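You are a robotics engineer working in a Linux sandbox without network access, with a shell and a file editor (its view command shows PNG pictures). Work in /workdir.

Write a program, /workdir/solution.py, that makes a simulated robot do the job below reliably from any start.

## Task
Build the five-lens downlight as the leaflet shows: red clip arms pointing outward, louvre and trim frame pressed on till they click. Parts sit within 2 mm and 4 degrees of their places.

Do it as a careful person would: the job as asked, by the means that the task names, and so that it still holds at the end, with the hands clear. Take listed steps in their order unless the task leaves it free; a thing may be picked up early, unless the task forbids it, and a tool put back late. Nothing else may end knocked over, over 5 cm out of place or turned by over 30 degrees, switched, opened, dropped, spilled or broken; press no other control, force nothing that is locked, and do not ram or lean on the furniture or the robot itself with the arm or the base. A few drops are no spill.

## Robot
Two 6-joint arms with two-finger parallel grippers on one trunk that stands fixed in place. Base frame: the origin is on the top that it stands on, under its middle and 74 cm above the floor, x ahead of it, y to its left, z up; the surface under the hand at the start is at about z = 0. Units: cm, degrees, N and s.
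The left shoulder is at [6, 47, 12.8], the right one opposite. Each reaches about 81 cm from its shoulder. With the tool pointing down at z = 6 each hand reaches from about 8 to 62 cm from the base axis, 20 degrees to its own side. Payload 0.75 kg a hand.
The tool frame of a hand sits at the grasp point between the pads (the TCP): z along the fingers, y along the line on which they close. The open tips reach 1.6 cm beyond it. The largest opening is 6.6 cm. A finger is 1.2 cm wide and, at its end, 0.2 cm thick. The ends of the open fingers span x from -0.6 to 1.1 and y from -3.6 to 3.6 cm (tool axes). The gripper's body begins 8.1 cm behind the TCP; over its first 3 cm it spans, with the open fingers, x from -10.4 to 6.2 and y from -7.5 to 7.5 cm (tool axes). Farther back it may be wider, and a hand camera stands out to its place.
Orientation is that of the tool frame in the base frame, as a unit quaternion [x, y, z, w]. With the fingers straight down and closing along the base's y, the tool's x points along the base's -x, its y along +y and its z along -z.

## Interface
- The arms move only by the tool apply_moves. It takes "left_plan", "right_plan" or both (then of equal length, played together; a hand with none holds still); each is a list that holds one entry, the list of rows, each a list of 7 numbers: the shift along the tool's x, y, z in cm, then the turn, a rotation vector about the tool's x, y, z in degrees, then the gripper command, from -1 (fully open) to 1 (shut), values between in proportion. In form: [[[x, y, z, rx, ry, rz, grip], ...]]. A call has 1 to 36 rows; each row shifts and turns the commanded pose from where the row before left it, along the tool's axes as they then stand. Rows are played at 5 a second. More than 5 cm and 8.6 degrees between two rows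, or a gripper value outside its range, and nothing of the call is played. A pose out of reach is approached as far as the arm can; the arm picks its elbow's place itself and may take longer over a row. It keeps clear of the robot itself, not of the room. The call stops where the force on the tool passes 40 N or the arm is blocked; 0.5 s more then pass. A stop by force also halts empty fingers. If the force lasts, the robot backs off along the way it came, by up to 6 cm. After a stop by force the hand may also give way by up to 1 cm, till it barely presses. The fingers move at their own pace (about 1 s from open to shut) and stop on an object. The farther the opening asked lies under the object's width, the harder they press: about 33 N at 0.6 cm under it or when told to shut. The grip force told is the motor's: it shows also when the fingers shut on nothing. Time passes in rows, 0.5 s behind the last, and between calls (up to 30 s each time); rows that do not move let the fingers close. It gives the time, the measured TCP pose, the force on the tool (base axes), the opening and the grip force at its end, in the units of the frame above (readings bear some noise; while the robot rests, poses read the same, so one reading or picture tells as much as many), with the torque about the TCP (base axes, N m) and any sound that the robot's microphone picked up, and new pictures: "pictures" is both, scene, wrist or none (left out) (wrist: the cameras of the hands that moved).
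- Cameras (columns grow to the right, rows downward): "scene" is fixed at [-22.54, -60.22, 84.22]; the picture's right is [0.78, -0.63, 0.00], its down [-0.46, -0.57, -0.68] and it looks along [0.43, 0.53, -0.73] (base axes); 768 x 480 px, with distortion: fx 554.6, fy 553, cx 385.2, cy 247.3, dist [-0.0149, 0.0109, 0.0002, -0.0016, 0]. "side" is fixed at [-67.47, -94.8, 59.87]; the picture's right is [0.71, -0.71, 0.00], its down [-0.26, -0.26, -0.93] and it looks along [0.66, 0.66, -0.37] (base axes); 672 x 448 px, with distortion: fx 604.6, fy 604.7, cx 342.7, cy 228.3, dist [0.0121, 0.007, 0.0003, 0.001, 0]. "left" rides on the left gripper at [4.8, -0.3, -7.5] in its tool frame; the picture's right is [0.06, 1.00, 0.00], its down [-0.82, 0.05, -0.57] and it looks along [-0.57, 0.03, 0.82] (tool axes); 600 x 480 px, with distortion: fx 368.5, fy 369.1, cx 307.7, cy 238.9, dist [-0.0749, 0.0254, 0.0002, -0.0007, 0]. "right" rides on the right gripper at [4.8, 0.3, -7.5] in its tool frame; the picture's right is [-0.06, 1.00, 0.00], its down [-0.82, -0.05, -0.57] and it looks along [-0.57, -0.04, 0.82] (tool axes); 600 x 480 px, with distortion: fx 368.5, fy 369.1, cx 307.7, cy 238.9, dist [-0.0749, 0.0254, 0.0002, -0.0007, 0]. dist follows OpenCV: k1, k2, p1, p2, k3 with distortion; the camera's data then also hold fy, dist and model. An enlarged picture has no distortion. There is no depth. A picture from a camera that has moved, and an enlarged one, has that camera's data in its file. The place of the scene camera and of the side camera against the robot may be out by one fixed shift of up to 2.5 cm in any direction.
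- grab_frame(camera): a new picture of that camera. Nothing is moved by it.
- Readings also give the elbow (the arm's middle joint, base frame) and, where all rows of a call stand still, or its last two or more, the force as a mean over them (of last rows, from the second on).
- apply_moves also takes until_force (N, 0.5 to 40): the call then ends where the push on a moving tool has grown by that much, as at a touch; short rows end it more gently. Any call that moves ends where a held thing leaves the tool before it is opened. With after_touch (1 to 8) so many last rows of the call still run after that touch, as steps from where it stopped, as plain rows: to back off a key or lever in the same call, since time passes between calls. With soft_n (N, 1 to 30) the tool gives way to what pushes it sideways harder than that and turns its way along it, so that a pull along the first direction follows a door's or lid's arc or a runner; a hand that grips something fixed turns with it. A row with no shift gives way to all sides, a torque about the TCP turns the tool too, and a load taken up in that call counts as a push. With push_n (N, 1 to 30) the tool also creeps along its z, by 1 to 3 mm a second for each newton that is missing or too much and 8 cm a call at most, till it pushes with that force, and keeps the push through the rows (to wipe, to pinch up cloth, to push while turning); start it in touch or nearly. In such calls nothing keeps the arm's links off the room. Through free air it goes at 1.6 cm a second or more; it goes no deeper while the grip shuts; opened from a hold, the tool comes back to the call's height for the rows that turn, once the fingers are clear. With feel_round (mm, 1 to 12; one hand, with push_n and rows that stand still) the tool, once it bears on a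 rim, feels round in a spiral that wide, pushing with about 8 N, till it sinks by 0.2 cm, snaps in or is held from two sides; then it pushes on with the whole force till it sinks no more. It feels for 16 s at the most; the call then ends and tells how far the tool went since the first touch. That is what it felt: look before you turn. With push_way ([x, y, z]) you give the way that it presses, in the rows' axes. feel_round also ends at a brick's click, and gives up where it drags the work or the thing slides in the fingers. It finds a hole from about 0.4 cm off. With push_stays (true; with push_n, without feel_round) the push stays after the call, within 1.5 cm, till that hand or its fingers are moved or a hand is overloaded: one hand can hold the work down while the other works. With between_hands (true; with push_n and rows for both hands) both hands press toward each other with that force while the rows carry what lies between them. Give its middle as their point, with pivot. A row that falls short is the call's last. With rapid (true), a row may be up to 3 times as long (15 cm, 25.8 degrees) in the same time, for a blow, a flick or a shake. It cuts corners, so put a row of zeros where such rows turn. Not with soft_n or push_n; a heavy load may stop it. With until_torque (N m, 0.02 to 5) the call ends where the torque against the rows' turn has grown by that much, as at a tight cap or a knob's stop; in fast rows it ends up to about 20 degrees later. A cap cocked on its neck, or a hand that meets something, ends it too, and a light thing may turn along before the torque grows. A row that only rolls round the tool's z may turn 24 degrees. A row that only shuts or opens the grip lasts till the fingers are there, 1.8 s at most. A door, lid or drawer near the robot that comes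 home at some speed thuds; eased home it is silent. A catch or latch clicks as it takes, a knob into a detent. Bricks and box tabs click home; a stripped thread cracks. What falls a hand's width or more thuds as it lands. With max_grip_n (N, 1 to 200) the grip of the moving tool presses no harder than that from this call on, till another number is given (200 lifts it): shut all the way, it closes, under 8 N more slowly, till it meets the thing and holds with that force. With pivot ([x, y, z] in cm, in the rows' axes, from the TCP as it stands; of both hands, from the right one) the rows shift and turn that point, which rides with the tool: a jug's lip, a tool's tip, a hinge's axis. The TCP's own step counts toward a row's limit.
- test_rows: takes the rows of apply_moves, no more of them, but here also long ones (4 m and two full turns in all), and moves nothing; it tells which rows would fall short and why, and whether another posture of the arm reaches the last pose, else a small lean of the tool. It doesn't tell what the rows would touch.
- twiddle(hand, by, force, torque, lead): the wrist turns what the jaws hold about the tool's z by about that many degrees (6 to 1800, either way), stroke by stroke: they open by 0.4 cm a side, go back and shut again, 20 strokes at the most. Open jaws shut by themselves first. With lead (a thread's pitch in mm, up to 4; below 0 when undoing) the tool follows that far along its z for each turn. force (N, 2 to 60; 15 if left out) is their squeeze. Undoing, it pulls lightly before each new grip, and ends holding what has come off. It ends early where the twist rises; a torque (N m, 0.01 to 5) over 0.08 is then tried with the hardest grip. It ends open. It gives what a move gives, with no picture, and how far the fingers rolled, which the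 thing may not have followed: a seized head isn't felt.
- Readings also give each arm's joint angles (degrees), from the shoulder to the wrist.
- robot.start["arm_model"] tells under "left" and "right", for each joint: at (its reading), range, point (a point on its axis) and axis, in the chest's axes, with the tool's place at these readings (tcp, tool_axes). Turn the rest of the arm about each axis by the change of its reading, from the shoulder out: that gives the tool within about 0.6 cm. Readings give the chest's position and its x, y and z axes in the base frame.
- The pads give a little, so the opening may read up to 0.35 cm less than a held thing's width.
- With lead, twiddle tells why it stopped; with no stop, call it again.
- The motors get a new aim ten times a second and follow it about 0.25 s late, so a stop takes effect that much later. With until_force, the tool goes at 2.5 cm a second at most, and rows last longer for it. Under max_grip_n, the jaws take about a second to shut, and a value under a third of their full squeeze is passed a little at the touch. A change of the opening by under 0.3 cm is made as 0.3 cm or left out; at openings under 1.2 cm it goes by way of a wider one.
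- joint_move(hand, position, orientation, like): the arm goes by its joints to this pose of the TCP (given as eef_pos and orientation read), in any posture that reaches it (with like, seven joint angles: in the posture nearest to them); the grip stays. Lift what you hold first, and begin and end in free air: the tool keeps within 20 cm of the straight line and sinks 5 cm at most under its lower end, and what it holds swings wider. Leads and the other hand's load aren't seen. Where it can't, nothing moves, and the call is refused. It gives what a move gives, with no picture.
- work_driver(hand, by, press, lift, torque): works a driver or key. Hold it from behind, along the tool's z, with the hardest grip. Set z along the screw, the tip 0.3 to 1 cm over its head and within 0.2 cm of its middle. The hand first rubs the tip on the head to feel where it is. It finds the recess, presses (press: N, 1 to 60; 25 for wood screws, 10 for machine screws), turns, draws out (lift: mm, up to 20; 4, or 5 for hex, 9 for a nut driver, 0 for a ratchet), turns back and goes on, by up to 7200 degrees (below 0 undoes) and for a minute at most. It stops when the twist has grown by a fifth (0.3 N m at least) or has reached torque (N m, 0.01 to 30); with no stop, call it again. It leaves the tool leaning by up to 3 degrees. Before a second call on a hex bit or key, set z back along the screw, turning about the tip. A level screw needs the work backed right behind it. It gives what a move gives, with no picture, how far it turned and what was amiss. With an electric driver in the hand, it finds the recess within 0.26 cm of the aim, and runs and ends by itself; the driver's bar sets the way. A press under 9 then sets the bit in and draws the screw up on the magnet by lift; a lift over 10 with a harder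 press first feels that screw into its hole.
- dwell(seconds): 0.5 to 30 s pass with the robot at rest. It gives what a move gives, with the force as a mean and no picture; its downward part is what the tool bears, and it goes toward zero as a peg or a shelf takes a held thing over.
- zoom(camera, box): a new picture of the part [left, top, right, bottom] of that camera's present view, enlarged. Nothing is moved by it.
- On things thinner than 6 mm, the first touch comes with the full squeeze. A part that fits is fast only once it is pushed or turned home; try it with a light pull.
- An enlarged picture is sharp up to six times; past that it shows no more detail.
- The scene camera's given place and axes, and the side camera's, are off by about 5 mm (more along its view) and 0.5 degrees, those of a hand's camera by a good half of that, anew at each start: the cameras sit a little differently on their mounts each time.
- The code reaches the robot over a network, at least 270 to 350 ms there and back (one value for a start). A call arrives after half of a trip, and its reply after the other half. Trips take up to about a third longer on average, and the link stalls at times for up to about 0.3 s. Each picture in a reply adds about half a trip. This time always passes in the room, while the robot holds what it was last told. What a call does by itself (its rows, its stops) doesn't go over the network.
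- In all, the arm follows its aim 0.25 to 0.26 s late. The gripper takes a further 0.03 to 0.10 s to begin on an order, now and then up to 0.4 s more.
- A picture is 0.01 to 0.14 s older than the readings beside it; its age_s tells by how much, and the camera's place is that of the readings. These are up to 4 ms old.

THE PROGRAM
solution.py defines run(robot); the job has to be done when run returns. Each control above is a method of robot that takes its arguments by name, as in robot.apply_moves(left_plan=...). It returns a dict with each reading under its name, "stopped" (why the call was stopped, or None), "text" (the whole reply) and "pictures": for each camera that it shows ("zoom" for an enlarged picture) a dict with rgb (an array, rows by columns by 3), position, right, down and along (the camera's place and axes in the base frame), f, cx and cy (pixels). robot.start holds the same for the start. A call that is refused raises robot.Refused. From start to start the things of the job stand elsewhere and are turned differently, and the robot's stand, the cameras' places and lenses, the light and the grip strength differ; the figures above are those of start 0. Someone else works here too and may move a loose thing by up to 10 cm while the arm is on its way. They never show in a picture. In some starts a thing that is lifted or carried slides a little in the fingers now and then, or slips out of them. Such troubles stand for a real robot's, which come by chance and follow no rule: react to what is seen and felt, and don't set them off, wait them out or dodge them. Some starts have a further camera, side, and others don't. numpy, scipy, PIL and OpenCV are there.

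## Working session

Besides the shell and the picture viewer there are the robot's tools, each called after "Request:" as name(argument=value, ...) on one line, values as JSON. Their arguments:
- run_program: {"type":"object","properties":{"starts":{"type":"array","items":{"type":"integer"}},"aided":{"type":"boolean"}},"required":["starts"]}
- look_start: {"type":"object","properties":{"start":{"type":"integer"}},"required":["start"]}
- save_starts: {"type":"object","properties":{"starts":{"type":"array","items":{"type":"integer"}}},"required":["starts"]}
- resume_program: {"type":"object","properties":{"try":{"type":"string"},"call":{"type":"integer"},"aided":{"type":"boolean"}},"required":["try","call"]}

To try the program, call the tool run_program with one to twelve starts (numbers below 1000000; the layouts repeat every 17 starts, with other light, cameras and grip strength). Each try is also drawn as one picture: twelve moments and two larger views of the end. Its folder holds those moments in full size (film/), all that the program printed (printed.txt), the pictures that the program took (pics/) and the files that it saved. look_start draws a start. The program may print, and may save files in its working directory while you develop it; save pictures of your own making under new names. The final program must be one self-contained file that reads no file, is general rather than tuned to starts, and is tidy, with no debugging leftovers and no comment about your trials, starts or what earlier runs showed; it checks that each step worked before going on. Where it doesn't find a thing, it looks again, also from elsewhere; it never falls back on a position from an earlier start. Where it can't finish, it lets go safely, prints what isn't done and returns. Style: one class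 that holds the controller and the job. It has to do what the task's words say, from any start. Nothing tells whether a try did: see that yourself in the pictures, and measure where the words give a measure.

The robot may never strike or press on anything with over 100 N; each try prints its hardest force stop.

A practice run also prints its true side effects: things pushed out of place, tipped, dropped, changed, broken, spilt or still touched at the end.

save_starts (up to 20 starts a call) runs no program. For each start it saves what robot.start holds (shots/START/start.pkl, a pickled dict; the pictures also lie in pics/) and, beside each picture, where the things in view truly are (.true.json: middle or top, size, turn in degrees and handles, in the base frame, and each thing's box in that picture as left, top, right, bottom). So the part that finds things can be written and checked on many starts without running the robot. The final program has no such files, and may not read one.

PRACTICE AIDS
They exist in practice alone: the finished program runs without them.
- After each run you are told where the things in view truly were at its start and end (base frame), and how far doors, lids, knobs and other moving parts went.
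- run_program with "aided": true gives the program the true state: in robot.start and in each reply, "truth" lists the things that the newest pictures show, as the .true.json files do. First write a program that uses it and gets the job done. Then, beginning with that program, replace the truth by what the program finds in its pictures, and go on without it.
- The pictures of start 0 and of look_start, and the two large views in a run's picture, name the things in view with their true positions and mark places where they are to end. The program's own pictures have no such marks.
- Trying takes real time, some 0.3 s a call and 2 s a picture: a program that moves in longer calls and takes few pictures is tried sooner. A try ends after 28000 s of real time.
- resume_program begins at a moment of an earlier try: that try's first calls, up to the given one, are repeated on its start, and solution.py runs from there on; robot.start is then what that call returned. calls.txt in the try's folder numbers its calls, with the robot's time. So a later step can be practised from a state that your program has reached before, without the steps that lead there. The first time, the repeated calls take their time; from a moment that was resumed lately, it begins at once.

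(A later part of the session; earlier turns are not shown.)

```bash
cd /workdir; cat dev/src/g_plan.py dev/src/c_vision.py; cat dev/lib.py; cat /tmp/pm.py
```

```text
    # ---- planning

    def pose_costs(self, hand, poses, ignore=()):
        """How awkward hand poses are for the arm; infinite where it cannot take them up."""
        joints = posture(hand, poses)
        room = self.arm_room(hand, joints, ignore=ignore, other_parked=True)
        freedom = joint_room(hand, joints - self.offsets[hand])
        stretch = np.maximum(-38 - joints[..., 2], 0) / 12
        cost = tilt_of(poses) / 20 + np.maximum(2.5 - room, 0) + np.maximum(4 - freedom, 0) / 2 + stretch ** 2
        for other, balked, penalty, spread in self.balked:
            cost += (other == hand) * penalty * np.exp(-(norm(joints - balked, axis=-1) / spread) ** 2)
        return np.where(room > 0.3, cost, np.inf)

    def on_body(self, pose):
        return bool(np.all(np.abs(inv(self.body.pose) @ pose[:, 3] - [0, 0, 5, 1]) < [9, 2, 3.4, 1]))

    def pick_costs(self, hand, thing, pose=None, chosen=slice(None)):
        """Cost of picking a thing up, for each of its symmetries (rows) and grasps (columns)."""
        kind, pose = thing.kind, thing.pose if pose is None else pose
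        choices, awkward = (values[chosen] for values in grasps(kind))
        poses = (pose @ symmetries(kind))[:, None] @ choices
        roll = np.abs(poses[..., 2, 1])
        endwise = np.abs(choices[:, Y, Y]) < 0.5
        cost = np.where((roll < 0.56) & (endwise == on_side(kind, pose)),
                        awkward + 60 * np.maximum(roll - 0.15, 0), np.inf)
        cost += self.on_body(pose) * tilt_of(poses) / 5
        ignore = [thing] + self.assembly() * (kind == "body" or self.on_body(pose))
        for stage in (poses, poses @ shift(z=APPROACH), shift(z=5) @ poses):
            cost[cost < np.inf] += self.pose_costs(hand, stage[cost < np.inf], ignore) / 2
        fingers = np.vstack([finger_balls(width_of(kind, pose) + spare) for spare in (0, PLAY)])
        floor, tips = floor_under(kind, pose), placed_balls(poses[cost < np.inf], fingers)
        room = self.clearance(tips, [thing] + ignore * (kind != "lens"), floor - 0.3)
        squeeze = 8 * np.maximum(0.6 - room, 0) + 30 * np.maximum(-room, 0)
        cost[cost < np.inf] += np.where((room > -0.7) & (tips[..., 2].min(-1) > floor - 0.25), squeeze, np.inf)
        return cost

    def best_hand(self, thing):
        return min(HANDS, key=lambda hand: self.pick_costs(hand, thing).min())

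    def place_costs(self, hand, kind, seat, choices):
        """Cost of bringing a part to a seat (in the base frame), by symmetry and grasp."""
        seats = (seat @ symmetries(kind, True))[:, None]
        poses = np.array([seats @ stage @ choices for stage in (np.eye(4), *pauses(kind))])
        return self.pose_costs(hand, poses, self.assembly()).sum(0) / 2

    def direct_costs(self, hand, kind, seat, spare=0.6):
        """For each grasp, the cost of fitting a part to a seat with it, with spare cm of reach left."""
        choices, costs = grasps(kind)
        good = suits(kind, choices)
        costs = np.full(len(costs), np.inf)
        costs[good] = self.place_costs(hand, kind, shift(*AWAY[hand] * spare) @ seat, choices[good]).min(0)
        return costs

    def free_places(self, balls, ignore, aside=27):
        """Poses on the table, up to aside from its middle, at which balls have room, with that room."""
        x, y, heading = np.array(list(product(range(16, 44, 3), range(-aside, aside + 1, 3), range(0, 360, 15)))).T
        poses = turn(Z, heading)
        poses[:, 0, 3], poses[:, 1, 3] = x, y
        room = self.clearance(placed_balls(poses, balls), ignore, floor=-9)
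        return poses[room > 1.2], room[room > 1.2]

    def moving_costs(self, hand, site):
        """For each grasp of the body, the cost of setting it down at a site with it."""
        poses = (site @ symmetries("body"))[:, None] @ grasps("body")[0]
        return sum(self.pose_costs(hand, shift(*AWAY[hand][:2], z) @ poses, self.assembly()) for z in (0, 7)).min(0)

    def building_cost(self, site, picks, spare):
        """Cost of fitting the remaining parts at a site, given the costs of picking them up."""
        total = 0.0
        for kind in dict.fromkeys(self.to_do()):
            seats = self.free_seats(kind)
            for seat in seats[::max(len(seats) - 1, 1)]:
                fitting = {hand: 2 * self.direct_costs(hand, kind, site @ seat, spare) for hand in HANDS}
                easiest = min(costs.min() for costs in fitting.values())
                if easiest > HOPELESS and kind == self.to_do()[0]:
                    return np.inf
                for part in self.known(kind):
                    direct = min((picks[hand, part] + fitting[hand]).min() for hand in HANDS)
                    regrasp = easiest + min(picks[hand, part].min() for hand in HANDS)
                    if kind == "board":  # it is hard to pick up from the bare table
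                        total += min(direct, regrasp + 200, 300)
                    else:
                        total += min(direct, regrasp + 20, 80) / (1 + (kind in SMALL))
                total += min(easiest / 2, 30)
        return total

    def choose_site(self):
        """Where to build, or None for where the body is, and the loose parts that are in the way."""
        body = self.body
        parts = [thing for thing in self.things if thing.kind in SEATS and thing.seat is None]
        picks = {(hand, part): self.pick_costs(hand, part).min(0) for hand in HANDS for part in parts + [body]}
        movable = [part for part in parts if part.kind != "board" and not self.holder()
                   and min(picks[hand, part].min() for hand in HANDS) < 20]
        sites, room = self.free_places(SITE_BALLS, self.assembly() + movable)
        balls, in_way = placed_balls(sites, SITE_BALLS), np.zeros((len(sites), len(movable)), bool)
        for blocks, part in zip(in_way.T, movable):
            apart = self.clearance(balls, [thing for thing in self.things if thing is not part], floor=-9)
            blocks[:] = apart < 1.2
            room = np.where(blocks, room, np.minimum(room, apart))
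        bother = 20 + 35 * in_way.sum(1) - 3 * np.minimum(room, 4)
        order = np.argsort(norm(sites[:, :2, 3] - [28, 1], axis=1) + bother / 8 + 99 * (sites[:, 1, 0] < 0))
        options = []
        for i in order[:60]:
            moving = min(((0 if self.holder() else picks[hand, body]) + self.moving_costs(hand, sites[i])).min()
                         for hand in ([self.holder()] if self.holder() else HANDS))
            options.append((self.building_cost(sites[i], picks, 2.0) + bother[i] + moving, sites[i],
                            [part for part, blocks in zip(movable, in_way[i]) if blocks]))
        here = standing(*body.pose[:2, 3], heading_of(body.pose))
        if not self.holder() and self.clearance(placed_balls(here, SITE_BALLS), self.assembly(), floor=-9) > 0:
            options.append((self.building_cost(here, picks, 1.5) - 12, None, []))
        best, site, blockers = min(options, key=lambda option: option[0], default=(np.inf, None, []))
        if best == np.inf:
            raise Setback("there is no room to build")
        return site, blockers

    def choose_rest(self, hand, seats):
        """Where to set the held part down, so that it can best be fitted to one of the seats from
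        there, or without seats, so that it is out of the way.  A toppled part is set on an edge,
        tipped so far that it falls back towards its base."""
        part = self.held[hand]
        kind, grasp = part.kind, inv(part.in_hand)
        if on_stands(kind, part.pose):
            return part.pose
        balls = part_balls(kind) + [0, 0, 0, 3.0 if kind in TOPPLED else 1.0]
        places, _ = self.free_places(balls, [], 42)
        body = self.body.pose
        taken = carry(np.array([body, self.site]), SITE_BALLS[:, :3]).reshape(-1, 3)
        places = places[norm(carry(places, balls[:, :3])[:, :, None] - taken, axis=-1).min((1, 2)) > 6]
        wanted = [28, 0 if seats else 22 * np.sign(SHOULDER[hand][Y])]
        fitting = {other: np.min([self.direct_costs(other, kind, body @ seat) for seat in seats], 0)
                   for other in HANDS if seats}
        tipped = 20 * np.sign(part.pose[2, Y]) if on_side(kind, part.pose) else -60 * (kind in TOPPLED)
        usual = turn(X, tipped) @ (ATTITUDES[kind][0] if kind in SMALL else np.eye(4))
        options = [(HOPELESS, part.pose)]
        for extra, attitude in ((0, usual), (30, part.pose), (35, part.in_hand)):
            poses = places @ resting(kind, turn(Z, -heading_of(attitude)) @ shift(*-attitude[:3, 3]) @ attitude)
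            cost = sum(self.pose_costs(hand, shift(z=z) @ poses @ grasp) for z in (0, 7)) / 2 + extra
            cost += norm(poses[:, :2, 3] - wanted, axis=1) / 4
            for i in [i for i in np.argsort(cost + self.random.uniform(0, 3, len(cost))) if cost[i] < np.inf][:60]:
                after = [(self.pick_costs(other, part, shift(*AWAY[other]) @ poses[i], costs < np.inf)
                          + costs[costs < np.inf]).min(initial=np.inf) for other, costs in fitting.items()]
                options.append((cost[i] + min(after + [50]), poses[i]))
            if min(option[0] for option in options) < 30:
                break
        return min(options, key=lambda option: option[0])[1]


# ----------------------------------------------------------------------- vision

OPPONENTS = np.array([[1, 1, 1], [-3, 6, -3], [3, 0, -3]], np.float32) / 3


def camera_pose(picture):
    axes = np.array([picture["right"], picture["down"], picture["along"]]).T
    camera = shift(*picture["position"])
    camera[:3, :3] = Rotation.from_matrix(axes).as_matrix()
    return camera


def make_view(picture, camera):
    """A picture with its camera's pose and a mask of the pixels that may be used."""
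    rgb = np.asarray(picture["rgb"], np.float32)
    free = np.zeros(rgb.shape[:2], np.uint8)
    free[3:-3, 3:-3] = 1
    soft = cv2.GaussianBlur(rgb, (0, 0), 2.2) @ OPPONENTS.T
    slopes = np.stack([cv2.Sobel(soft, -1, 1, 0), cv2.Sobel(soft, -1, 0, 1)], 2) / 8
    return SimpleNamespace(
        camera=camera, rgb=cv2.GaussianBlur(rgb, (0, 0), 0.7), free=free, classes=None,
        slopes=slopes / (norm(slopes, axis=(2, 3), keepdims=True) + 4),
        focal=np.array([picture["f"], picture.get("fy", picture["f"])]),
        centre=np.array([picture["cx"], picture["cy"]]), lens=picture.get("dist", np.zeros(5)))


def project(view, points):
    """Pixels of points in the base frame; those behind the camera fall far outside."""
    x, y, z = np.moveaxis((points - view.camera[:3, 3]) @ view.camera[:3, :3], -1, 0)
    z = np.maximum(z, 1e-3)
    x, y = x / z, y / z
    k1, k2, p1, p2 = view.lens[:4]
    r2 = np.minimum(x * x + y * y, 2.0)
    gain = 1 + k1 * r2 + k2 * r2 * r2
    flat = np.stack([x * gain + 2 * p1 * x * y + p2 * (r2 + 2 * x * x),
                     y * gain + 2 * p2 * x * y + p1 * (r2 + 2 * y * y)], -1)
    return np.clip(flat, -20, 20) * view.focal + view.centre


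def pixel_index(view, pixels):
    """Row and column of each pixel, held within the picture."""
    rows, columns = view.free.shape
    return (np.clip(pixels[..., 1] + 0.5, 0, rows - 1).astype(int),
            np.clip(pixels[..., 0] + 0.5, 0, columns - 1).astype(int))


def shows(view, points):
    return view.free[pixel_index(view, project(view, points))] > 0


def masked(view, solids, margin=4):
    """The view without the pixels that convex solids (corners in the base frame) cover."""
    free = view.free.copy()
    for corners in solids:
        points = np.linspace(corners[:, None], corners, 5).reshape(-1, 3)
        points = points[(points - view.camera[:3, 3]) @ view.camera[:3, 2] > 1]
        if len(points):
            hull = cv2.convexHull(project(view, points).round().astype(np.int32))
            cv2.fillConvexPoly(free, hull, 0)
            cv2.polylines(free, [hull], True, 0, 2 * margin)
    return SimpleNamespace(**{**vars(view), "free": free, "classes": None})


def outline(view, shape, pose, others=()):
    """The edge points of a shape that the view should show, with their steps in colour."""
    eye = view.camera[:3, 3]
    sight = shape.points - carry(inv(pose), eye[None])
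    first, second = ((normal * sight).sum(1) < 0 for normal in shape.normals)
    sharp = (shape.normals[0] * shape.normals[1]).sum(1) < 0.6
    index = np.flatnonzero((first != second) | (first & sharp))
    in_picture = shows(view, carry(pose, shape.points[index]))
    index = index[in_picture]
    rays = carry(pose, shape.points[index]) - eye
    across = np.cross(rays, shape.tangents[index] @ pose[:3, :3].T)
    broadside = norm(across, axis=1) > 0.2 * norm(rays, axis=1)
    across *= (norm(rays, axis=1) / (norm(across, axis=1) + 1e-9) / view.focal[0])[:, None]
    pairs = np.vstack([rays + across, rays - across])
    depth = np.full(len(pairs), np.inf)
    paint, shadow = np.full(len(pairs), GREEN), np.full(len(pairs), 18.0)
    for thing, where in [(shape, pose), *others]:
        reach, face = cast(thing, where, eye, pairs)
        nearer = reach < depth
        depth[nearer], face = reach[nearer], face[nearer]
        paint[nearer] = thing.colours[face]
        shadow[nearer] = 32 * (1 - np.maximum(thing.planes[face, :3] @ where[2, :3], 0))
    if norm(pose[:3, 3] - eye) > 27:  # from afar a lens is plain white
        paint[paint == GLASS] = WHITE
    step = np.subtract(*np.split(PALETTE[paint] - shadow[:, None], 2))
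    shown = np.abs(np.minimum(*np.split(depth, 2)) - 1) < 0.02
    keep = shown & broadside & (norm(step, axis=1) > 8)
    index, spots = index[keep], rays[keep] + eye
    pixels = project(view, spots)
    along = project(view, spots + 1e-3 * shape.tangents[index] @ pose[:3, :3].T) - pixels
    normal = along[:, ::-1] * [1, -1] / norm(along, axis=1)[:, None]
    normal *= np.sign(((project(view, spots + across[keep]) - pixels) * normal).sum(1))[:, None]
    # Close by, glass may look lighter or darker than its surroundings: a step of unknown sign.
    contrast = np.c_[step[keep] @ OPPONENTS.T, np.zeros(len(index))]
    unsure = (np.maximum(*np.split(paint, 2))[keep] == GLASS) & (np.abs(contrast[:, 0]) < 110)
    contrast[unsure, 3], contrast[unsure, 0] = 20 + 0.6 * np.abs(contrast[unsure, 0]), 0
    contrast[unsure & (norm(contrast[:, 1:3], axis=1) < 25), 1:3] = 0
    weight = np.clip(norm(contrast, axis=1) / 120, 0.2, 1)
    hue = contrast / norm(contrast, axis=1)[:, None]
    crosswise = np.abs(shape.tangents[index, X]) < 0.7  # these few alone fix a long part lengthwise
    weight[crosswise] *= np.clip(0.5 * weight[~crosswise].sum() / (weight[crosswise].sum() + 1), 1, 4)
    return SimpleNamespace(points=shape.points[index], normal=normal, share=in_picture.mean(),
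                           hue=hue[:, :3], unsigned=hue[:, 3], weight=weight)


def edge_offsets(view, edges, pixels, reach):
    """How far along its normal each expected edge is found, and how strong it is there."""
    span = np.arange(-reach - 1, reach + 1.01, 0.5)
    lines = (pixels[:, None] + edges.normal[:, None] * span[:, None]).astype(np.float32)
    profile = cv2.remap(view.rgb, lines, None, cv2.INTER_LINEAR, borderMode=cv2.BORDER_REPLICATE)
    slope = profile[:, 2:] - profile[:, :-2]
    size, hue = norm(slope, axis=2), slope @ OPPONENTS.T
    alike = (hue * edges.hue[:, None]).sum(2) >= 0.1 * norm(hue, axis=2) * (edges.unsigned == 0)[:, None]
    before, here, after = size[:, :-2], size[:, 1:-1], size[:, 2:]
    peak = (here >= after) & (here > before) & alike[:, 1:-1]
    peak &= view.free[pixel_index(view, lines[:, 2:-2])] > 0
    score = peak * np.sqrt(here) * np.exp(-(span[2:-2] / reach) ** 2)
    best = np.arange(len(score)), score.argmax(1)
    bend = before[best] - 2 * here[best] + after[best] - 1e-6
    offset = span[2:-2][best[1]] + 0.25 * np.clip((before[best] - after[best]) / bend, -1, 1)
    return offset, np.clip((here[best] - 2) / (1 + 0.08 * profile.mean((1, 2))), 0, 1) * peak[best]


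def fit(view, shape, pose, others=(), reaches=(7, 5, 4, 3, 2, 2), spread=(2.0, 4.0), firm=None):
    """Fit a pose to the picture's edges.  It strays from the given one by about spread
    (cm, degrees) where they say little, and along the vector firm by about that vector's
    length.  Support is the share of edges that were found."""
    start, prior = pose, np.diag(np.repeat(spread, 3) ** -2.0)
    if firm is not None:
        prior[:3, :3] += np.outer(firm, firm) / norm(firm) ** 4
    for reach in reaches:
        edges = outline(view, shape, pose, others)
        if len(edges.points) < 12:
            return SimpleNamespace(pose=start, support=0.0, share=0.0)
        spots = carry(pose, edges.points)
        pixels = project(view, spots)
        offset, strength = edge_offsets(view, edges, pixels, reach)
        slide = ((project(view, spots + 1e-4 * np.eye(3)[:, None]) - pixels) * edges.normal).sum(2).T
        rates = np.c_[slide, np.radians(np.cross(spots - pose[:3, 3], slide))] * 1e4
        step, home = np.zeros(6), between(pose, start)
        for tolerance in (1.0, 0.6, 0.4, 0.3, 0.3):
            miss = (offset - rates @ step) / (reach * tolerance)
            weight = edges.weight * strength / (1 + miss ** 2) ** 2 / reach
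            information = rates.T @ (rates * weight[:, None])
            step = np.linalg.solve(information + prior, rates.T @ (weight * offset) + prior @ home)
        pose = moved(pose, step)
    found = strength * np.exp(-(offset - rates @ step) ** 2)
    return SimpleNamespace(pose=pose, support=found @ edges.weight / edges.weight.sum(),
                           share=edges.share, covariance=inv(information + prior / 100))


def align(view, shape, pose, reach, others=(), firm=None):
    """Slide a pose across the picture, or square to the vector firm, by up to reach pixels, to
    where its edges match best.  Returns the score and the pose."""
    edges = outline(view, shape, pose, others)
    if len(edges.points) < 12:
        return -1.0, pose
    steps = np.array(list(product(range(-(reach // 3) * 3, reach + 1, 3), repeat=2)))
    some = np.linspace(0, len(edges.points) - 1, 120).astype(int)
    spots, weight = carry(pose, edges.points[some]), edges.weight[some]
    index = pixel_index(view, project(view, spots) + steps[:, None])
    slopes = np.einsum("snij,ni->snj", view.slopes[index], edges.normal[some])
    match = (slopes * edges.hue[some]).sum(2) + np.abs(slopes[..., 0]) * edges.unsigned[some]
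    match[view.free[index] == 0] = 0.1
    score = match @ weight / weight.sum() - 0.03 * (steps ** 2).sum(1) / reach ** 2
    middle, ways = spots.mean(0), null_space([view.camera[:3, Z] if firm is None else firm])
    rates = project(view, middle + 1e-3 * ways.T) - project(view, middle)
    slide = ways @ np.linalg.lstsq(rates.T * 1e3, steps[score.argmax()])[0]
    return score.max(), shift(*slide) @ pose


def variants(view, pose, headings=(0,), depths=(0,), slides=(0,)):
    """The pose turned, moved by shares of its distance from the camera, and slid lengthwise."""
    sight = pose[:3, 3] - view.camera[:3, 3]
    return [shift(*sight * depth) @ pose @ shift(slide) @ turn(Z, heading)
            for heading, depth, slide in product(headings, depths, slides)]


def locate(view, shape, guesses, reach, others=(), keep=3, **options):
    """The best fit that the most promising guesses lead to."""
    def merit(found):
        return found.support + 0.1 * found.share

    firm = options.get("firm")
    aligned = [align(view, shape, guess, reach, others, firm) for guess in guesses]
    aligned.sort(key=lambda candidate: -candidate[0])
    best = max((fit(view, shape, pose, others, **options) for _, pose in aligned[:keep]), key=merit)
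    if shape.stations and firm is None and 0.3 < best.support < 0.75:  # it may be out by one of five like stations
        rivals = [fit(view, shape, best.pose @ shift(side * PITCH), others, **options) for side in SIDES]
        best = max([best] + [found for found in rivals if found.support > best.support + 0.08], key=merit)
    return best
import os;os.environ['OPENBLAS_NUM_THREADS']='1'
import glob,pickle,json,sys,time
exec(compile(''.join(open(_f).read() for _f in sorted(glob.glob('/workdir/dev/src/*.py'))),'/workdir/solution.py','exec'))
sys.path.insert(0,'/workdir/dev')
from mont import mont
np.set_printoptions(precision=2,suppress=True,linewidth=170)
NAMES={'narrow downlight body':'body','wide led board':'board','lens carrier':'carrier','cone lens':'lens','spring clip':'clip','glare louvre':'louvre','trim frame':'trim','leaflet':'leaflet','kitting board':'kit'}
def truth(s,cams=('scene','side','left','right')):
    seen={}
    for c in cams:
        try: L=json.load(open(f'/workdir/shots/{s}/pics/000_{c}.true.json'))
        except FileNotFoundError: continue
        for t in (L if isinstance(L,list) else L['things']):
            if t['name'] in NAMES: seen[(t['name'],tuple(t['centre']))]=dict(t,kind=NAMES[t['name']])
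    return list(seen.values())
def start(s): return pickle.load(open(f'/workdir/shots/{s}/start.pkl','rb'))
def draw(view,items,k=1,crop=None,gamma=.7):
    im=cv2.resize((255*(view.rgb.clip(0,255)/255)**gamma*np.where(view.free>0,1,.6)[...,None]).astype(np.uint8),None,fx=k,fy=k,interpolation=cv2.INTER_CUBIC);al=[]
    for n,(sh,pose,*o) in enumerate(items):
        e=outline(view,sh,pose,o[0] if o else ())
        if len(e.points)==0: continue
        px=project(view,carry(pose,e.points));al.append(px)
        for u in px: cv2.circle(im,tuple(int(round(16*v)) for v in(u+.5)*k-.5),10,[(255,0,255),(0,0,255),(255,128,0)][n%3],-1,cv2.LINE_AA,4)
    if crop and al:
        al=np.vstack(al);a=np.maximum((al.min(0)-crop)*k,0).astype(int);b=((al.max(0)+crop)*k).astype(int);im=im[a[1]:b[1],a[0]:b[0]]
    return im
def pinch(D,c):
    P=shift(*D[c+'_eef_pos']);P[:3,:3]=Rotation.from_quat(D[c+'_orientation']).as_matrix();return P@TOOL_TO_PINCH
def survey(s):
    D,L=pickle.load(open(f'/workdir/runs/015_start{s}/survey.pkl','rb'));T=[dict(t,kind=NAMES[t['name']]) for t in D['truth'] if t['name'] in NAMES]
    V=[]
    for tag,c,p,st in L:
        v=make_view(p,camera_pose(p));v.picture=p
        if c in HANDS: v=masked(v,[carry(pinch(st,c),finger_corners(6.6,g,0,7.2)) for g in SIDES],20)
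        v.cam=c;v.tag=tag;v.state=st;V.append(v)
    return T,V
def diag(view,sh,pose,others=(),k=4,crop=10,gamma=.6,size=600):
    e=outline(view,sh,pose,others);px=project(view,carry(pose,e.points));off,st=edge_offsets(view,e,px,2);f=st*np.exp(-off**2)
    a=np.maximum(px.min(0)-crop,0).astype(int);b=(px.max(0)+crop).astype(int);sub=view.rgb[a[1]:b[1],a[0]:b[0]];k=min(size/max(sub.shape[:2]),10)
    im=cv2.resize((255*(sub.clip(0,255)/255)**gamma).astype(np.uint8),None,fx=k,fy=k,interpolation=cv2.INTER_CUBIC)
    for u,g in zip(px,f): cv2.circle(im,tuple(int(round(16*v)) for v in(u-a+.5)*k-.5),18,(255,0,255) if g>.5 else (255,255,0) if g>.1 else (0,80,255),-1,cv2.LINE_AA,4)
    return im
from PIL import Image
def trace(run):
    R=glob.glob(f'/workdir/runs/{run}*')[0];shots,calls=pickle.load(open(R+'/trace.pkl','rb'))
    F=sorted([f for f in glob.glob(R+'/pics/*.png') if f.endswith(('left.png','right.png'))],key=lambda f:int(f.split('/')[-1].split('_')[0]))[-len(shots):]
    for s,f in zip(shots,F): s['file']=f
    return R,shots,calls
def shot(R,sh,load=False):
    """rebuild a Downlight and its view at a picture"""
    f=sh['file'];p=dict(sh['picture'],rgb=np.array(Image.open(f).convert('RGB')))
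    d=Downlight.__new__(Downlight);h=sh['hand'];d.things=[];d.held={k:None for k in HANDS};d.mount={h:sh['mount']};d.pose=lambda _:sh['pose'];d.gap=lambda _:sh['gap'];so=list(shape_of('body').solids)
    for t in sh['things']:
        t=dict(t);hd=t.pop('held');th=Thing(**t);d.things.append(th)
        if hd: d.held[h]=th
        if th.kind=='body': d.body=th
        if th.seat is not None: so+=[(carry(th.seat,c),k) for c,k in shape_of(th.kind).solids]
    d.product=make_shape(so,.15) if len(so)>len(shape_of('body').solids) else shape_of('body')
    return d,d.view(h,p,load),p
def show(run,ns,out='v/a.png',cols=3,scale=1,k=1):
    R,S,_=trace(run);ims=[]
    for sh in S:
        if sh['n'] in ns:
            d,v,p=shot(R,sh,True);h=d.held[sh['hand']]
            it=[(d.shape(t),sh['pose']@t.in_hand if t is h else t.pose) for t in d.things if t.seat is None and t.kind!='leaflet']
            im=draw(v,it,k);cv2.putText(im,str(sh['n']),(5,20),0,.7,(255,255,0),2);ims.append(im)
    mont(ims,out,cols,scale)
def truths(sh): return [dict(t,kind=NAMES[t['name']]) for t in (sh['truth'] or []) if t['name'] in NAMES]
def rebuild(s,sh):
    d=Downlight(SimpleNamespace(start=start(s%17)))
    for t in sh['things']:
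        t=dict(t);hd=t.pop('held');th=Thing(**t);d.things.append(th)
        if hd: d.held[sh['hand']]=th
        if th.kind=='body': d.body=th;d.site=th.pose
    d.product=assembled([t for t in d.things if t.seat is not None])
    return d
import sys,glob,json,numpy as np
sys.path.insert(0,'/workdir/dev')
from mont import mont
from PIL import Image
import cv2
def files(R): return sorted(glob.glob(f'/workdir/runs/{R}/pics/*.png'),key=lambda f:int(f.split('/')[-1].split('_')[0]))
def num(f): return int(f.split('/')[-1].split('_')[0])
def sheet(F,out='v/a.png',cols=5,scale=.6):
    ims=[]
    for f in F:
        im=np.array(Image.open(f).convert('RGB'))[:480,:600].copy();cv2.putText(im,f.split('/')[-1][:-4],(5,25),0,.9,(255,255,0),2);ims.append(im)
    mont(ims,out,cols,scale)
```

```bash
cd /workdir; cat dev/src/f_sight.py; cat runs/048_start227/printed.txt
```

```text
    # ---- seeing

    def grab(self, hand):
        """A picture from a hand's camera, with the readings that go with it."""
        self.play(hand, [], pictures="wrist")
        return self.state["pictures"][hand]

    def calibrate(self, hand):
        """Find from the look of the fingertips where the camera sits on the hand."""
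        picture = self.grab(hand)
        mount, gap = inv(self.pose(hand)) @ camera_pose(picture), self.gap(hand)
        view = masked(make_view(picture, mount), [finger_corners(gap, side, 3.2, 7.2) for side in SIDES])
        guesses = variants(view, np.eye(4), depths=np.linspace(-0.09, 0.09, 7))
        fingers = finger_shape(gap, 0.05)
        found = locate(view, fingers, guesses, 27, keep=5, spread=(1.0, 0.7))
        found = fit(view, fingers, found.pose, spread=(1.0, 0.7))
        self.mount[hand] = inv(found.pose) @ mount if found.support > 0.5 else mount
        self.log("calibrate", round(found.support, 2), seen_from(np.eye(4), found.pose))
        return found.support > 0.8

    def view(self, hand, picture, load=False):
        """A hand's picture without what the robot hides.  With load, the fingertips and
        what they hold stay in."""
        pose, gap, part = self.pose(hand), self.gap(hand), self.held[hand]
        view = make_view(picture, pose @ self.mount[hand])
        view = masked(view, [carry(pose, finger_corners(gap + wider, side, low, 7.2)) for side in SIDES
                             for wider, low in ((0, 3 * load), (1, 3), (3, 4))], 3)
        if part and not load:
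            view = masked(view, [carry(pose @ part.in_hand, shape_of(part.kind).corners)], 7)
        return view

    def look(self, hand):
        return self.view(hand, self.grab(hand))

    def holder(self):
        return next((hand for hand in HANDS if self.held[hand]), None)

    def known(self, kind):
        """The things of a kind that are known and not yet fitted."""
        return [thing for thing in self.things if thing.kind == kind and thing.seat is None]

    def kit(self):
        """The pose of the kitting board, or None if it has not been seen."""
        return next((thing.pose for thing in self.known("kit")), None)

    def assembly(self):
        return [thing for thing in self.things if thing.kind == "body" or thing.seat is not None]

    def shape(self, thing):
        return self.product if thing.kind == "body" else shape_of(thing.kind)

    def neighbours(self, thing):
        """Shapes and poses of the things that may show beside or in front of a thing."""
        return [(self.shape(other), other.pose) for other in self.things
                if other is not thing and other.seat is None and other.kind != "leaflet"
                and other not in self.held.values() and norm((other.pose - thing.pose)[:2, 3])
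                < self.shape(other).high[0] + self.shape(thing).high[0] + 2]

    def note(self, kind, pose, thing=None):
        """Record where a thing is.  What is fitted to the body goes with it."""
        if thing is None and kind not in SMALL:
            thing = self.body if kind == "body" else next(iter(self.known(kind)), None)
        thing = thing or Thing(kind, pose)
        if thing not in self.things:
            self.things.append(thing)
        thing.pose = pose
        if kind == "body":
            for part in self.things:
                if part.seat is not None:
                    part.pose = pose @ part.seat
        return thing

    def note_fit(self, kind, pose, found):
        """Record where a long thing is, and how well the picture has matched it."""
        thing = self.note(kind, pose)
        thing.evidence = max(found.support * found.share, thing.evidence - 0.03)
        return thing

    def level(self, hand, fits):
        """Learn a hand's joint offsets from fits of things that lie flat on the table."""
        doubt = self.doubt[hand] + np.diag([0.05, 0.1, 0.1, 0.25, 0.25, 0.2]) ** 2
        rates, change = jacobian(hand, self.joints(hand)), np.zeros(6)
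        for found in fits:
            lever = (found.pose - self.pose(hand))[:3, 3]
            effect = np.vstack([rates[2] + np.radians(np.cross(rates[3:].T, lever)[:, 2]), rates[3:5]])
            flat = standing(*found.pose[:2, 3], heading_of(found.pose))
            miss = between(found.pose, flat)[2:5] - effect @ change
            noise = 4 * found.covariance[2:5, 2:5] + np.diag([0.15, 0.8, 0.8]) ** 2
            weight = inv(effect @ doubt @ effect.T + noise)
            if miss @ weight @ miss < 16:
                gain = doubt @ effect.T @ weight
                change, doubt = change + gain @ miss, doubt - gain @ effect @ doubt
        self.doubt[hand] = doubt
        self.offsets[hand], self.aim[hand] = self.offsets[hand] + change, self.aim[hand] + change

    def find_leaflet(self, view, guesses):
        found = locate(view, shape_of("leaflet"), guesses, 27, keep=5, spread=(3, 2))
        if found.support > 0.5 and found.share > 0.2:
            pose = grounded(view, found.pose, 0.0)
            for leaflet in self.known("leaflet"):
                pose = moved(leaflet.pose, 0.4 * between(leaflet.pose, pose))
            self.note("leaflet", pose)

    def table_view(self, hand, picture, spare=0.0):
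        """A hand's picture without the robot and the leaflet, which is taken larger by the share spare."""
        solids = [box(-1, 1, -1, 1, -1, 1) * 0.8 * ball[3] + ball[:3] for ball in MAST_BALLS[:10]]
        solids += [carry(leaflet.pose, shape_of("leaflet").corners * (1 + spare)) for leaflet in self.known("leaflet")]
        return masked(self.view(hand, picture), solids)

    def sight(self, view, kind, kit=None, height=0.0):
        """The best fit of a long thing, where it is known to be or anywhere else, or None."""
        shape = self.product if kind == "body" else shape_of(kind)
        under = [] if kit is None else [(shape_of("kit"), kit)]
        facing = [np.ones(3), -np.ones(3)] if kind == "kit" or kind in TOPPLED else [self.body.pose[:3, X]]
        fits = find_long(view, shape, kit, under, height, facing)
        for thing in self.known(kind):
            fits = [found for found in fits if found.support * found.share > thing.evidence - 0.15
                    or norm((found.pose - thing.pose)[:2, 3]) < 14]
            found = locate(view, shape, variants(view, thing.pose, (-2, 0, 2)), 21, under, keep=2, spread=(1.0, 2.0))
            if found.support > 0.65 and found.share > (0.15 if kind == "kit" else 0.45):
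                fits.append(found)
        return max(fits, key=lambda found: found.support + 0.2 * found.share, default=None)

    def sight_fallen(self, view, kind):
        """The kind and the fit of a long thing, which may have toppled."""
        best = self.sight(view, kind)
        least = max(best.support + 0.03, 0.7) if best else 0.7
        for other in [other for other in TOPPLED if upright(other) == kind and kind in self.fallen]:
            found = self.sight(view, other)
            if found and found.support > least:
                kind, best, least = other, found, found.support + 0.03
        return kind, best

    def take_stock(self, hand):
        """Look through a hand's camera and bring the list of things up to date.  Returns
        those that were seen."""
        picture = self.grab(hand)
        view, before = self.table_view(hand, picture, 0.1), self.pose(hand)
        taken = [upright(thing.kind) for thing in self.things if thing.seat is not None or thing in self.held.values()]
        fits = [self.sight_fallen(view, kind) for kind in ("kit", "body", "carrier", "louvre", "trim")
                if kind not in taken]
        fits = {kind: found for kind, found in fits if found}
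        self.level(hand, fits.values())
        seen = []
        for kind, found in fits.items():
            pose = self.pose(hand) @ inv(before) @ found.pose
            if kind == "body" and self.body.seen_by:
                if norm(between(self.body.pose, pose) / [1, 1, 2, 9, 9, 4]) < 2.5:
                    pose = self.body.pose
                else:
                    self.body.seen_by = None
            self.things = [thing for thing in self.things if thing.kind == kind or upright(thing.kind) != upright(kind)]
            self.fallen.discard(kind)
            seen.append(self.note_fit(kind, pose, found))

        view = self.view(hand, picture)
        for leaflet in self.known("leaflet"):
            if shows(view, carry(leaflet.pose, np.linspace([0, -21, 0], [0, 21, 0], 20))).mean() > 0.4:
                self.find_leaflet(view, variants(view, leaflet.pose, (-4, 0, 4), slides=(-3, 0, 3)))
        view = self.table_view(hand, picture)
        if "board" not in taken:
            found = self.sight(view, "board", self.kit(), 1.5)
            seen += [self.note_fit("board", found.pose, found)] if found else []
        view = masked(view, [carry(part.pose, shape_of(part.kind).corners) for part in self.assembly()
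                             if not self.carried(part)], 2)
        for kind in SMALL:
            seen += self.note_small(view, kind) if self.free_seats(kind) else []
        self.things = [thing for thing in self.things if thing in seen or not self.gone(view, thing)]
        return seen

    def gone(self, view, thing):
        """Whether a view shows the place of a loose part that it has no fit for, and no sign of it."""
        if thing.kind not in SEATS or thing.seat is not None or self.carried(thing):
            return False
        place = carry(thing.pose, part_balls(thing.kind)[:, None, :3] + box(-1, 1, -1, 1, 0, 0))
        return shows(view, place).mean() > 0.9 and not (thing.kind in SMALL and any(
            norm(mark - mark_of(thing.kind, thing.pose)) < 2.5 for mark in self.marks(view, thing.kind)))

    def marks(self, view, kind):
        """Places where a view may show the mark of a loose lens or clip."""
        large = [thing for thing in self.things if not self.carried(thing)
                 and (thing.kind not in (kind, "kit", "leaflet", "lens") or thing.seat is not None)]
        for score, mark in spot(view, MARKS[kind][0], [0], 24, self.kit()):
            x, y = mark[:2, 3]
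            covered = any((planes @ inv(thing.pose) @ [x, y, thing.pose[2, 3] + 0.1, 1]).max() < 0.3
                          for thing in large for planes in bounds_of(thing.kind))
            if score > 0.35 and not covered:
                yield mark[:2, 3]

    def note_small(self, view, kind):
        """Record the loose lenses or clips that a view shows, and return them."""
        seen = []
        for x, y in self.marks(view, kind):
            found = find_small(view, kind, x, y, self.kit())
            support, share = {"lens": (0.66, 0.7), "clip": (0.5, 0.6)}[kind]
            if found.support < support or found.share < share:
                continue
            distance = {thing: norm(mark_of(kind, thing.pose) - mark_of(kind, found.pose))
                        for thing in self.known(kind) if thing not in self.held.values()}
            if all(distance[thing] > 1.5 for thing in seen):
                near = [thing for thing in distance if distance[thing] < 3.5 and thing not in seen]
                seen.append(self.note(kind, found.pose, min(near, key=distance.get, default=None)))
        return seen

    def track(self, view, thing, reach=15, steady=False):
        """Fit a thing close to where it is expected.  With steady, its height is well known."""
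        depths, slides = ((0,), (-0.5, 0, 0.5)) if steady else ((-0.03, 0, 0.03), (0,))
        guesses = variants(view, thing.pose, (-2, 0, 2), depths, slides)
        swing = 0.7 if thing.kind == "lens" else 2.0 if steady else 3.0  # a lens's outline hides its tilt
        found = locate(view, self.shape(thing), guesses, reach, self.neighbours(thing), keep=2 + 2 * steady,
                       spread=(1.0, swing), firm=np.array([0, 0, 0.2]) if steady else None)
        self.log("  track", thing.kind, round(found.support, 2), seen_from(thing.pose, found.pose))
        if (found.support < (0.38 if thing is self.body else 0.45)
                or steady and abs((found.pose - thing.pose)[2, 3]) > 0.9):
            raise Setback(f"the {thing.kind} is not where it was")
        return found.pose

    def follow(self, view, thing, reach=15):
        """Note where a view shows a thing now.  It is lost if that is not close to where it was."""
        try:
            self.note(thing.kind, self.track(view, thing, reach), thing)
        except Setback:
            self.lose(thing)
            raise

    def dropped(self, hand):
        return self.held[hand] and self.gap(hand) < WIDTH[self.held[hand].kind] - 0.6

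    def check_hold(self, hand, picture, strict=True, margin=0.18):
        """See how the hand holds its part.  Returns whether the part has slid in the fingers, which
        is believed if it makes the picture match better by margin."""
        part, pose = self.held[hand], self.pose(hand)
        if self.dropped(hand):
            raise Setback(f"the {part.kind} is not in the fingers")
        view, shape, before = self.view(hand, picture, load=True), self.shape(part), pose @ part.in_hand
        others = [(finger_shape(max(self.gap(hand), WIDTH[part.kind]) + 0.08, 9), pose)] + [
            (self.shape(thing), thing.pose) for thing in self.things
            if thing is not part and thing.seat is None and norm((thing.pose - pose)[:2, 3]) < 40]
        found = kept = fit(view, shape, before, others, reaches=(3, 2), spread=(0.01, 0.1))
        if kept.support < 0.88 - margin:
            found = find_held(view, part, shape, pose, others)
            self.log("    refit", round(found.support, 2), seen_from(before, found.pose))
            if found.support < kept.support + min(margin, 0.5 * kept.support):
                found = kept
        self.log("  hold", round(kept.support, 2), round(found.support, 2), seen_from(before, found.pose))
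        if found.support < (0.22 if part.kind == "lens" else 0.45):
            part.misses += 1
            if strict:
                raise Setback(f"the {part.kind} is not seen in the fingers")
            return False
        part.in_hand = inv(pose) @ found.pose
        return norm(between(before, found.pose) / [1, 1, 1, 10, 10, 10]) > 0.15

    # ---- searching

    def vantages(self, hand, target, distance, steep=10, across=False):
        """Hand poses from which the camera sees the pose target, the most convenient first.
        The line of sight should be steep degrees off the vertical.  With across, the target's
        length should lie across the picture, above the fingertips."""
        angles = np.array(list(product(range(0, 360, 15), (-5, 10, 20, 30, 40, 50, 60))), float)
        slant = target @ turn(Z, angles[:, 0]) @ turn(Y, angles[:, 1])
        poses = slant @ shift(z=distance) @ turn(Y, -12 if across else -20) @ shift(-4.4, 0, -9.15)
        joints = posture(hand, poses)
        room = self.arm_room(hand, joints, self.load_balls(hand), floor=4.0)
        sight = carry(slant, np.array([[0, 0, z] for z in np.linspace(4, distance, 12)]))
        hidden = (norm(sight[:, :, None] - MAST_BALLS[:, :3], axis=-1) < MAST_BALLS[:, 3]).any((1, 2))
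        cost = (np.abs(np.nan_to_num(joints) - self.joints(hand)).max(1) / 6 + 40 * hidden
                + np.abs(angles[:, 1] - steep) * (1 + (steep > 30)) - 2 * np.minimum(room, 4)
                + across * 60 * np.cos(np.radians(angles[:, 0])) ** 2)
        return [poses[i] for i in np.argsort(cost) if room[i] > 1]

    def face(self, hand, target, distance, steep=10, across=False, anew=False):
        """Bring a hand's camera to where it sees target.  Returns whether that worked."""
        self.make_way_for(hand)
        if not self.held[hand]:
            self.opening[hand] = FULL_GAP
        poses = [pose for pose in self.vantages(hand, target, distance, steep, across)
                 if not anew or norm(between(self.pose(hand), pose)[3:]) > 22]
        return any(self.travel(hand, pose) for pose in poses[:3])

    def hints(self, kinds):
        """Places where the scene camera shows something like these parts."""
        for hand in HANDS:
            self.park(hand)
        picture = self.robot.grab_frame(camera="scene")["pictures"]["scene"]
        view, places = make_view(picture, camera_pose(picture)), []
        for kind in kinds:
            shape, headings = (MARKS[kind][0], [0]) if kind in SMALL else (shape_of(kind), np.arange(0, 180, 6))
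            spots = [pose[:2, 3] for score, pose in spot(view, shape, headings, 20, self.kit()) if score > 0.3]
            places += [place for place in spots if self.clearance(np.array([[*place, 1, 0]]), floor=-9) > 4][:3]
        return places

    def missing(self, wanted):
        there = [upright(thing.kind) for thing in self.things if thing.seat is None]
        return [kind for kind in dict.fromkeys(wanted) if there.count(kind) < wanted.count(kind)]

    def search(self, wanted, near=()):
        """Look until the wanted kinds of part are known: near the given places, where the
        scene camera hints, and then all over the table."""
        def places():
            yield from near
            yield from self.hints(self.missing(wanted))
            for side, x, y in product(SIDES, (45, 25, 5), (42, 24, 6)):
                yield np.array([x, side * y]) + self.random.uniform(-3, 3, 2)

        for x, y in places() if self.missing(wanted) else ():
            hand = min(HANDS, key=lambda hand: abs(SHOULDER[hand][Y] - y) + 30 * bool(self.held[hand]))
            if self.face(hand, shift(x, y), 34):
                self.take_stock(hand)
            if not self.missing(wanted):
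                break
        return not self.missing(wanted)

    def survey(self):
        """Find the leaflet, calibrate both hands and look the table over."""
        picture = self.state["pictures"]["scene"]
        self.find_leaflet(make_view(picture, camera_pose(picture)), [
            standing(*place) for place in product(range(25, 60, 10), range(-20, 21, 10), range(-14, 15, 7))])
        for hand in HANDS:
            for pose in (PARKED[hand], shift(-4) @ PARKED[hand] @ turn(Z, 30), PARKED[hand] @ turn(Z, -30)):
                self.travel(hand, pose)
                if self.calibrate(hand):
                    break
        self.look_round()

    def look_round(self):
        for hand, side in zip(HANDS[::-1], SIDES[::-1]):
            for x, y in ((34, 30), (14, 26), (8, 8), (30, 6)):
                if self.face(hand, shift(x, side * y), 42):
                    self.take_stock(hand)
Setback: the body is not where it was.
Setback: the body is not where it was.
Setback: the body is not where it was.
Setback: no grasp of the board lets it be fitted.
Setback: the board is not where it was.
Setback: the carrier did not go in.
Setback: the carrier did not go in.
Setback: the carrier did not go in.
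Setback: the lens is not where it was.
Setback: the lens is not where it was.
Setback: the trim did not go in.
Setback: a trim does not sit right.
Setback: the trim is not where it was.
Setback: no trim was found.
Setback: no trim was found.
Setback: no trim was found.
Setback: the trim is out of reach.
Setback: the trim is not where it was.
Setback: no trim was found.
Not done: trim
```

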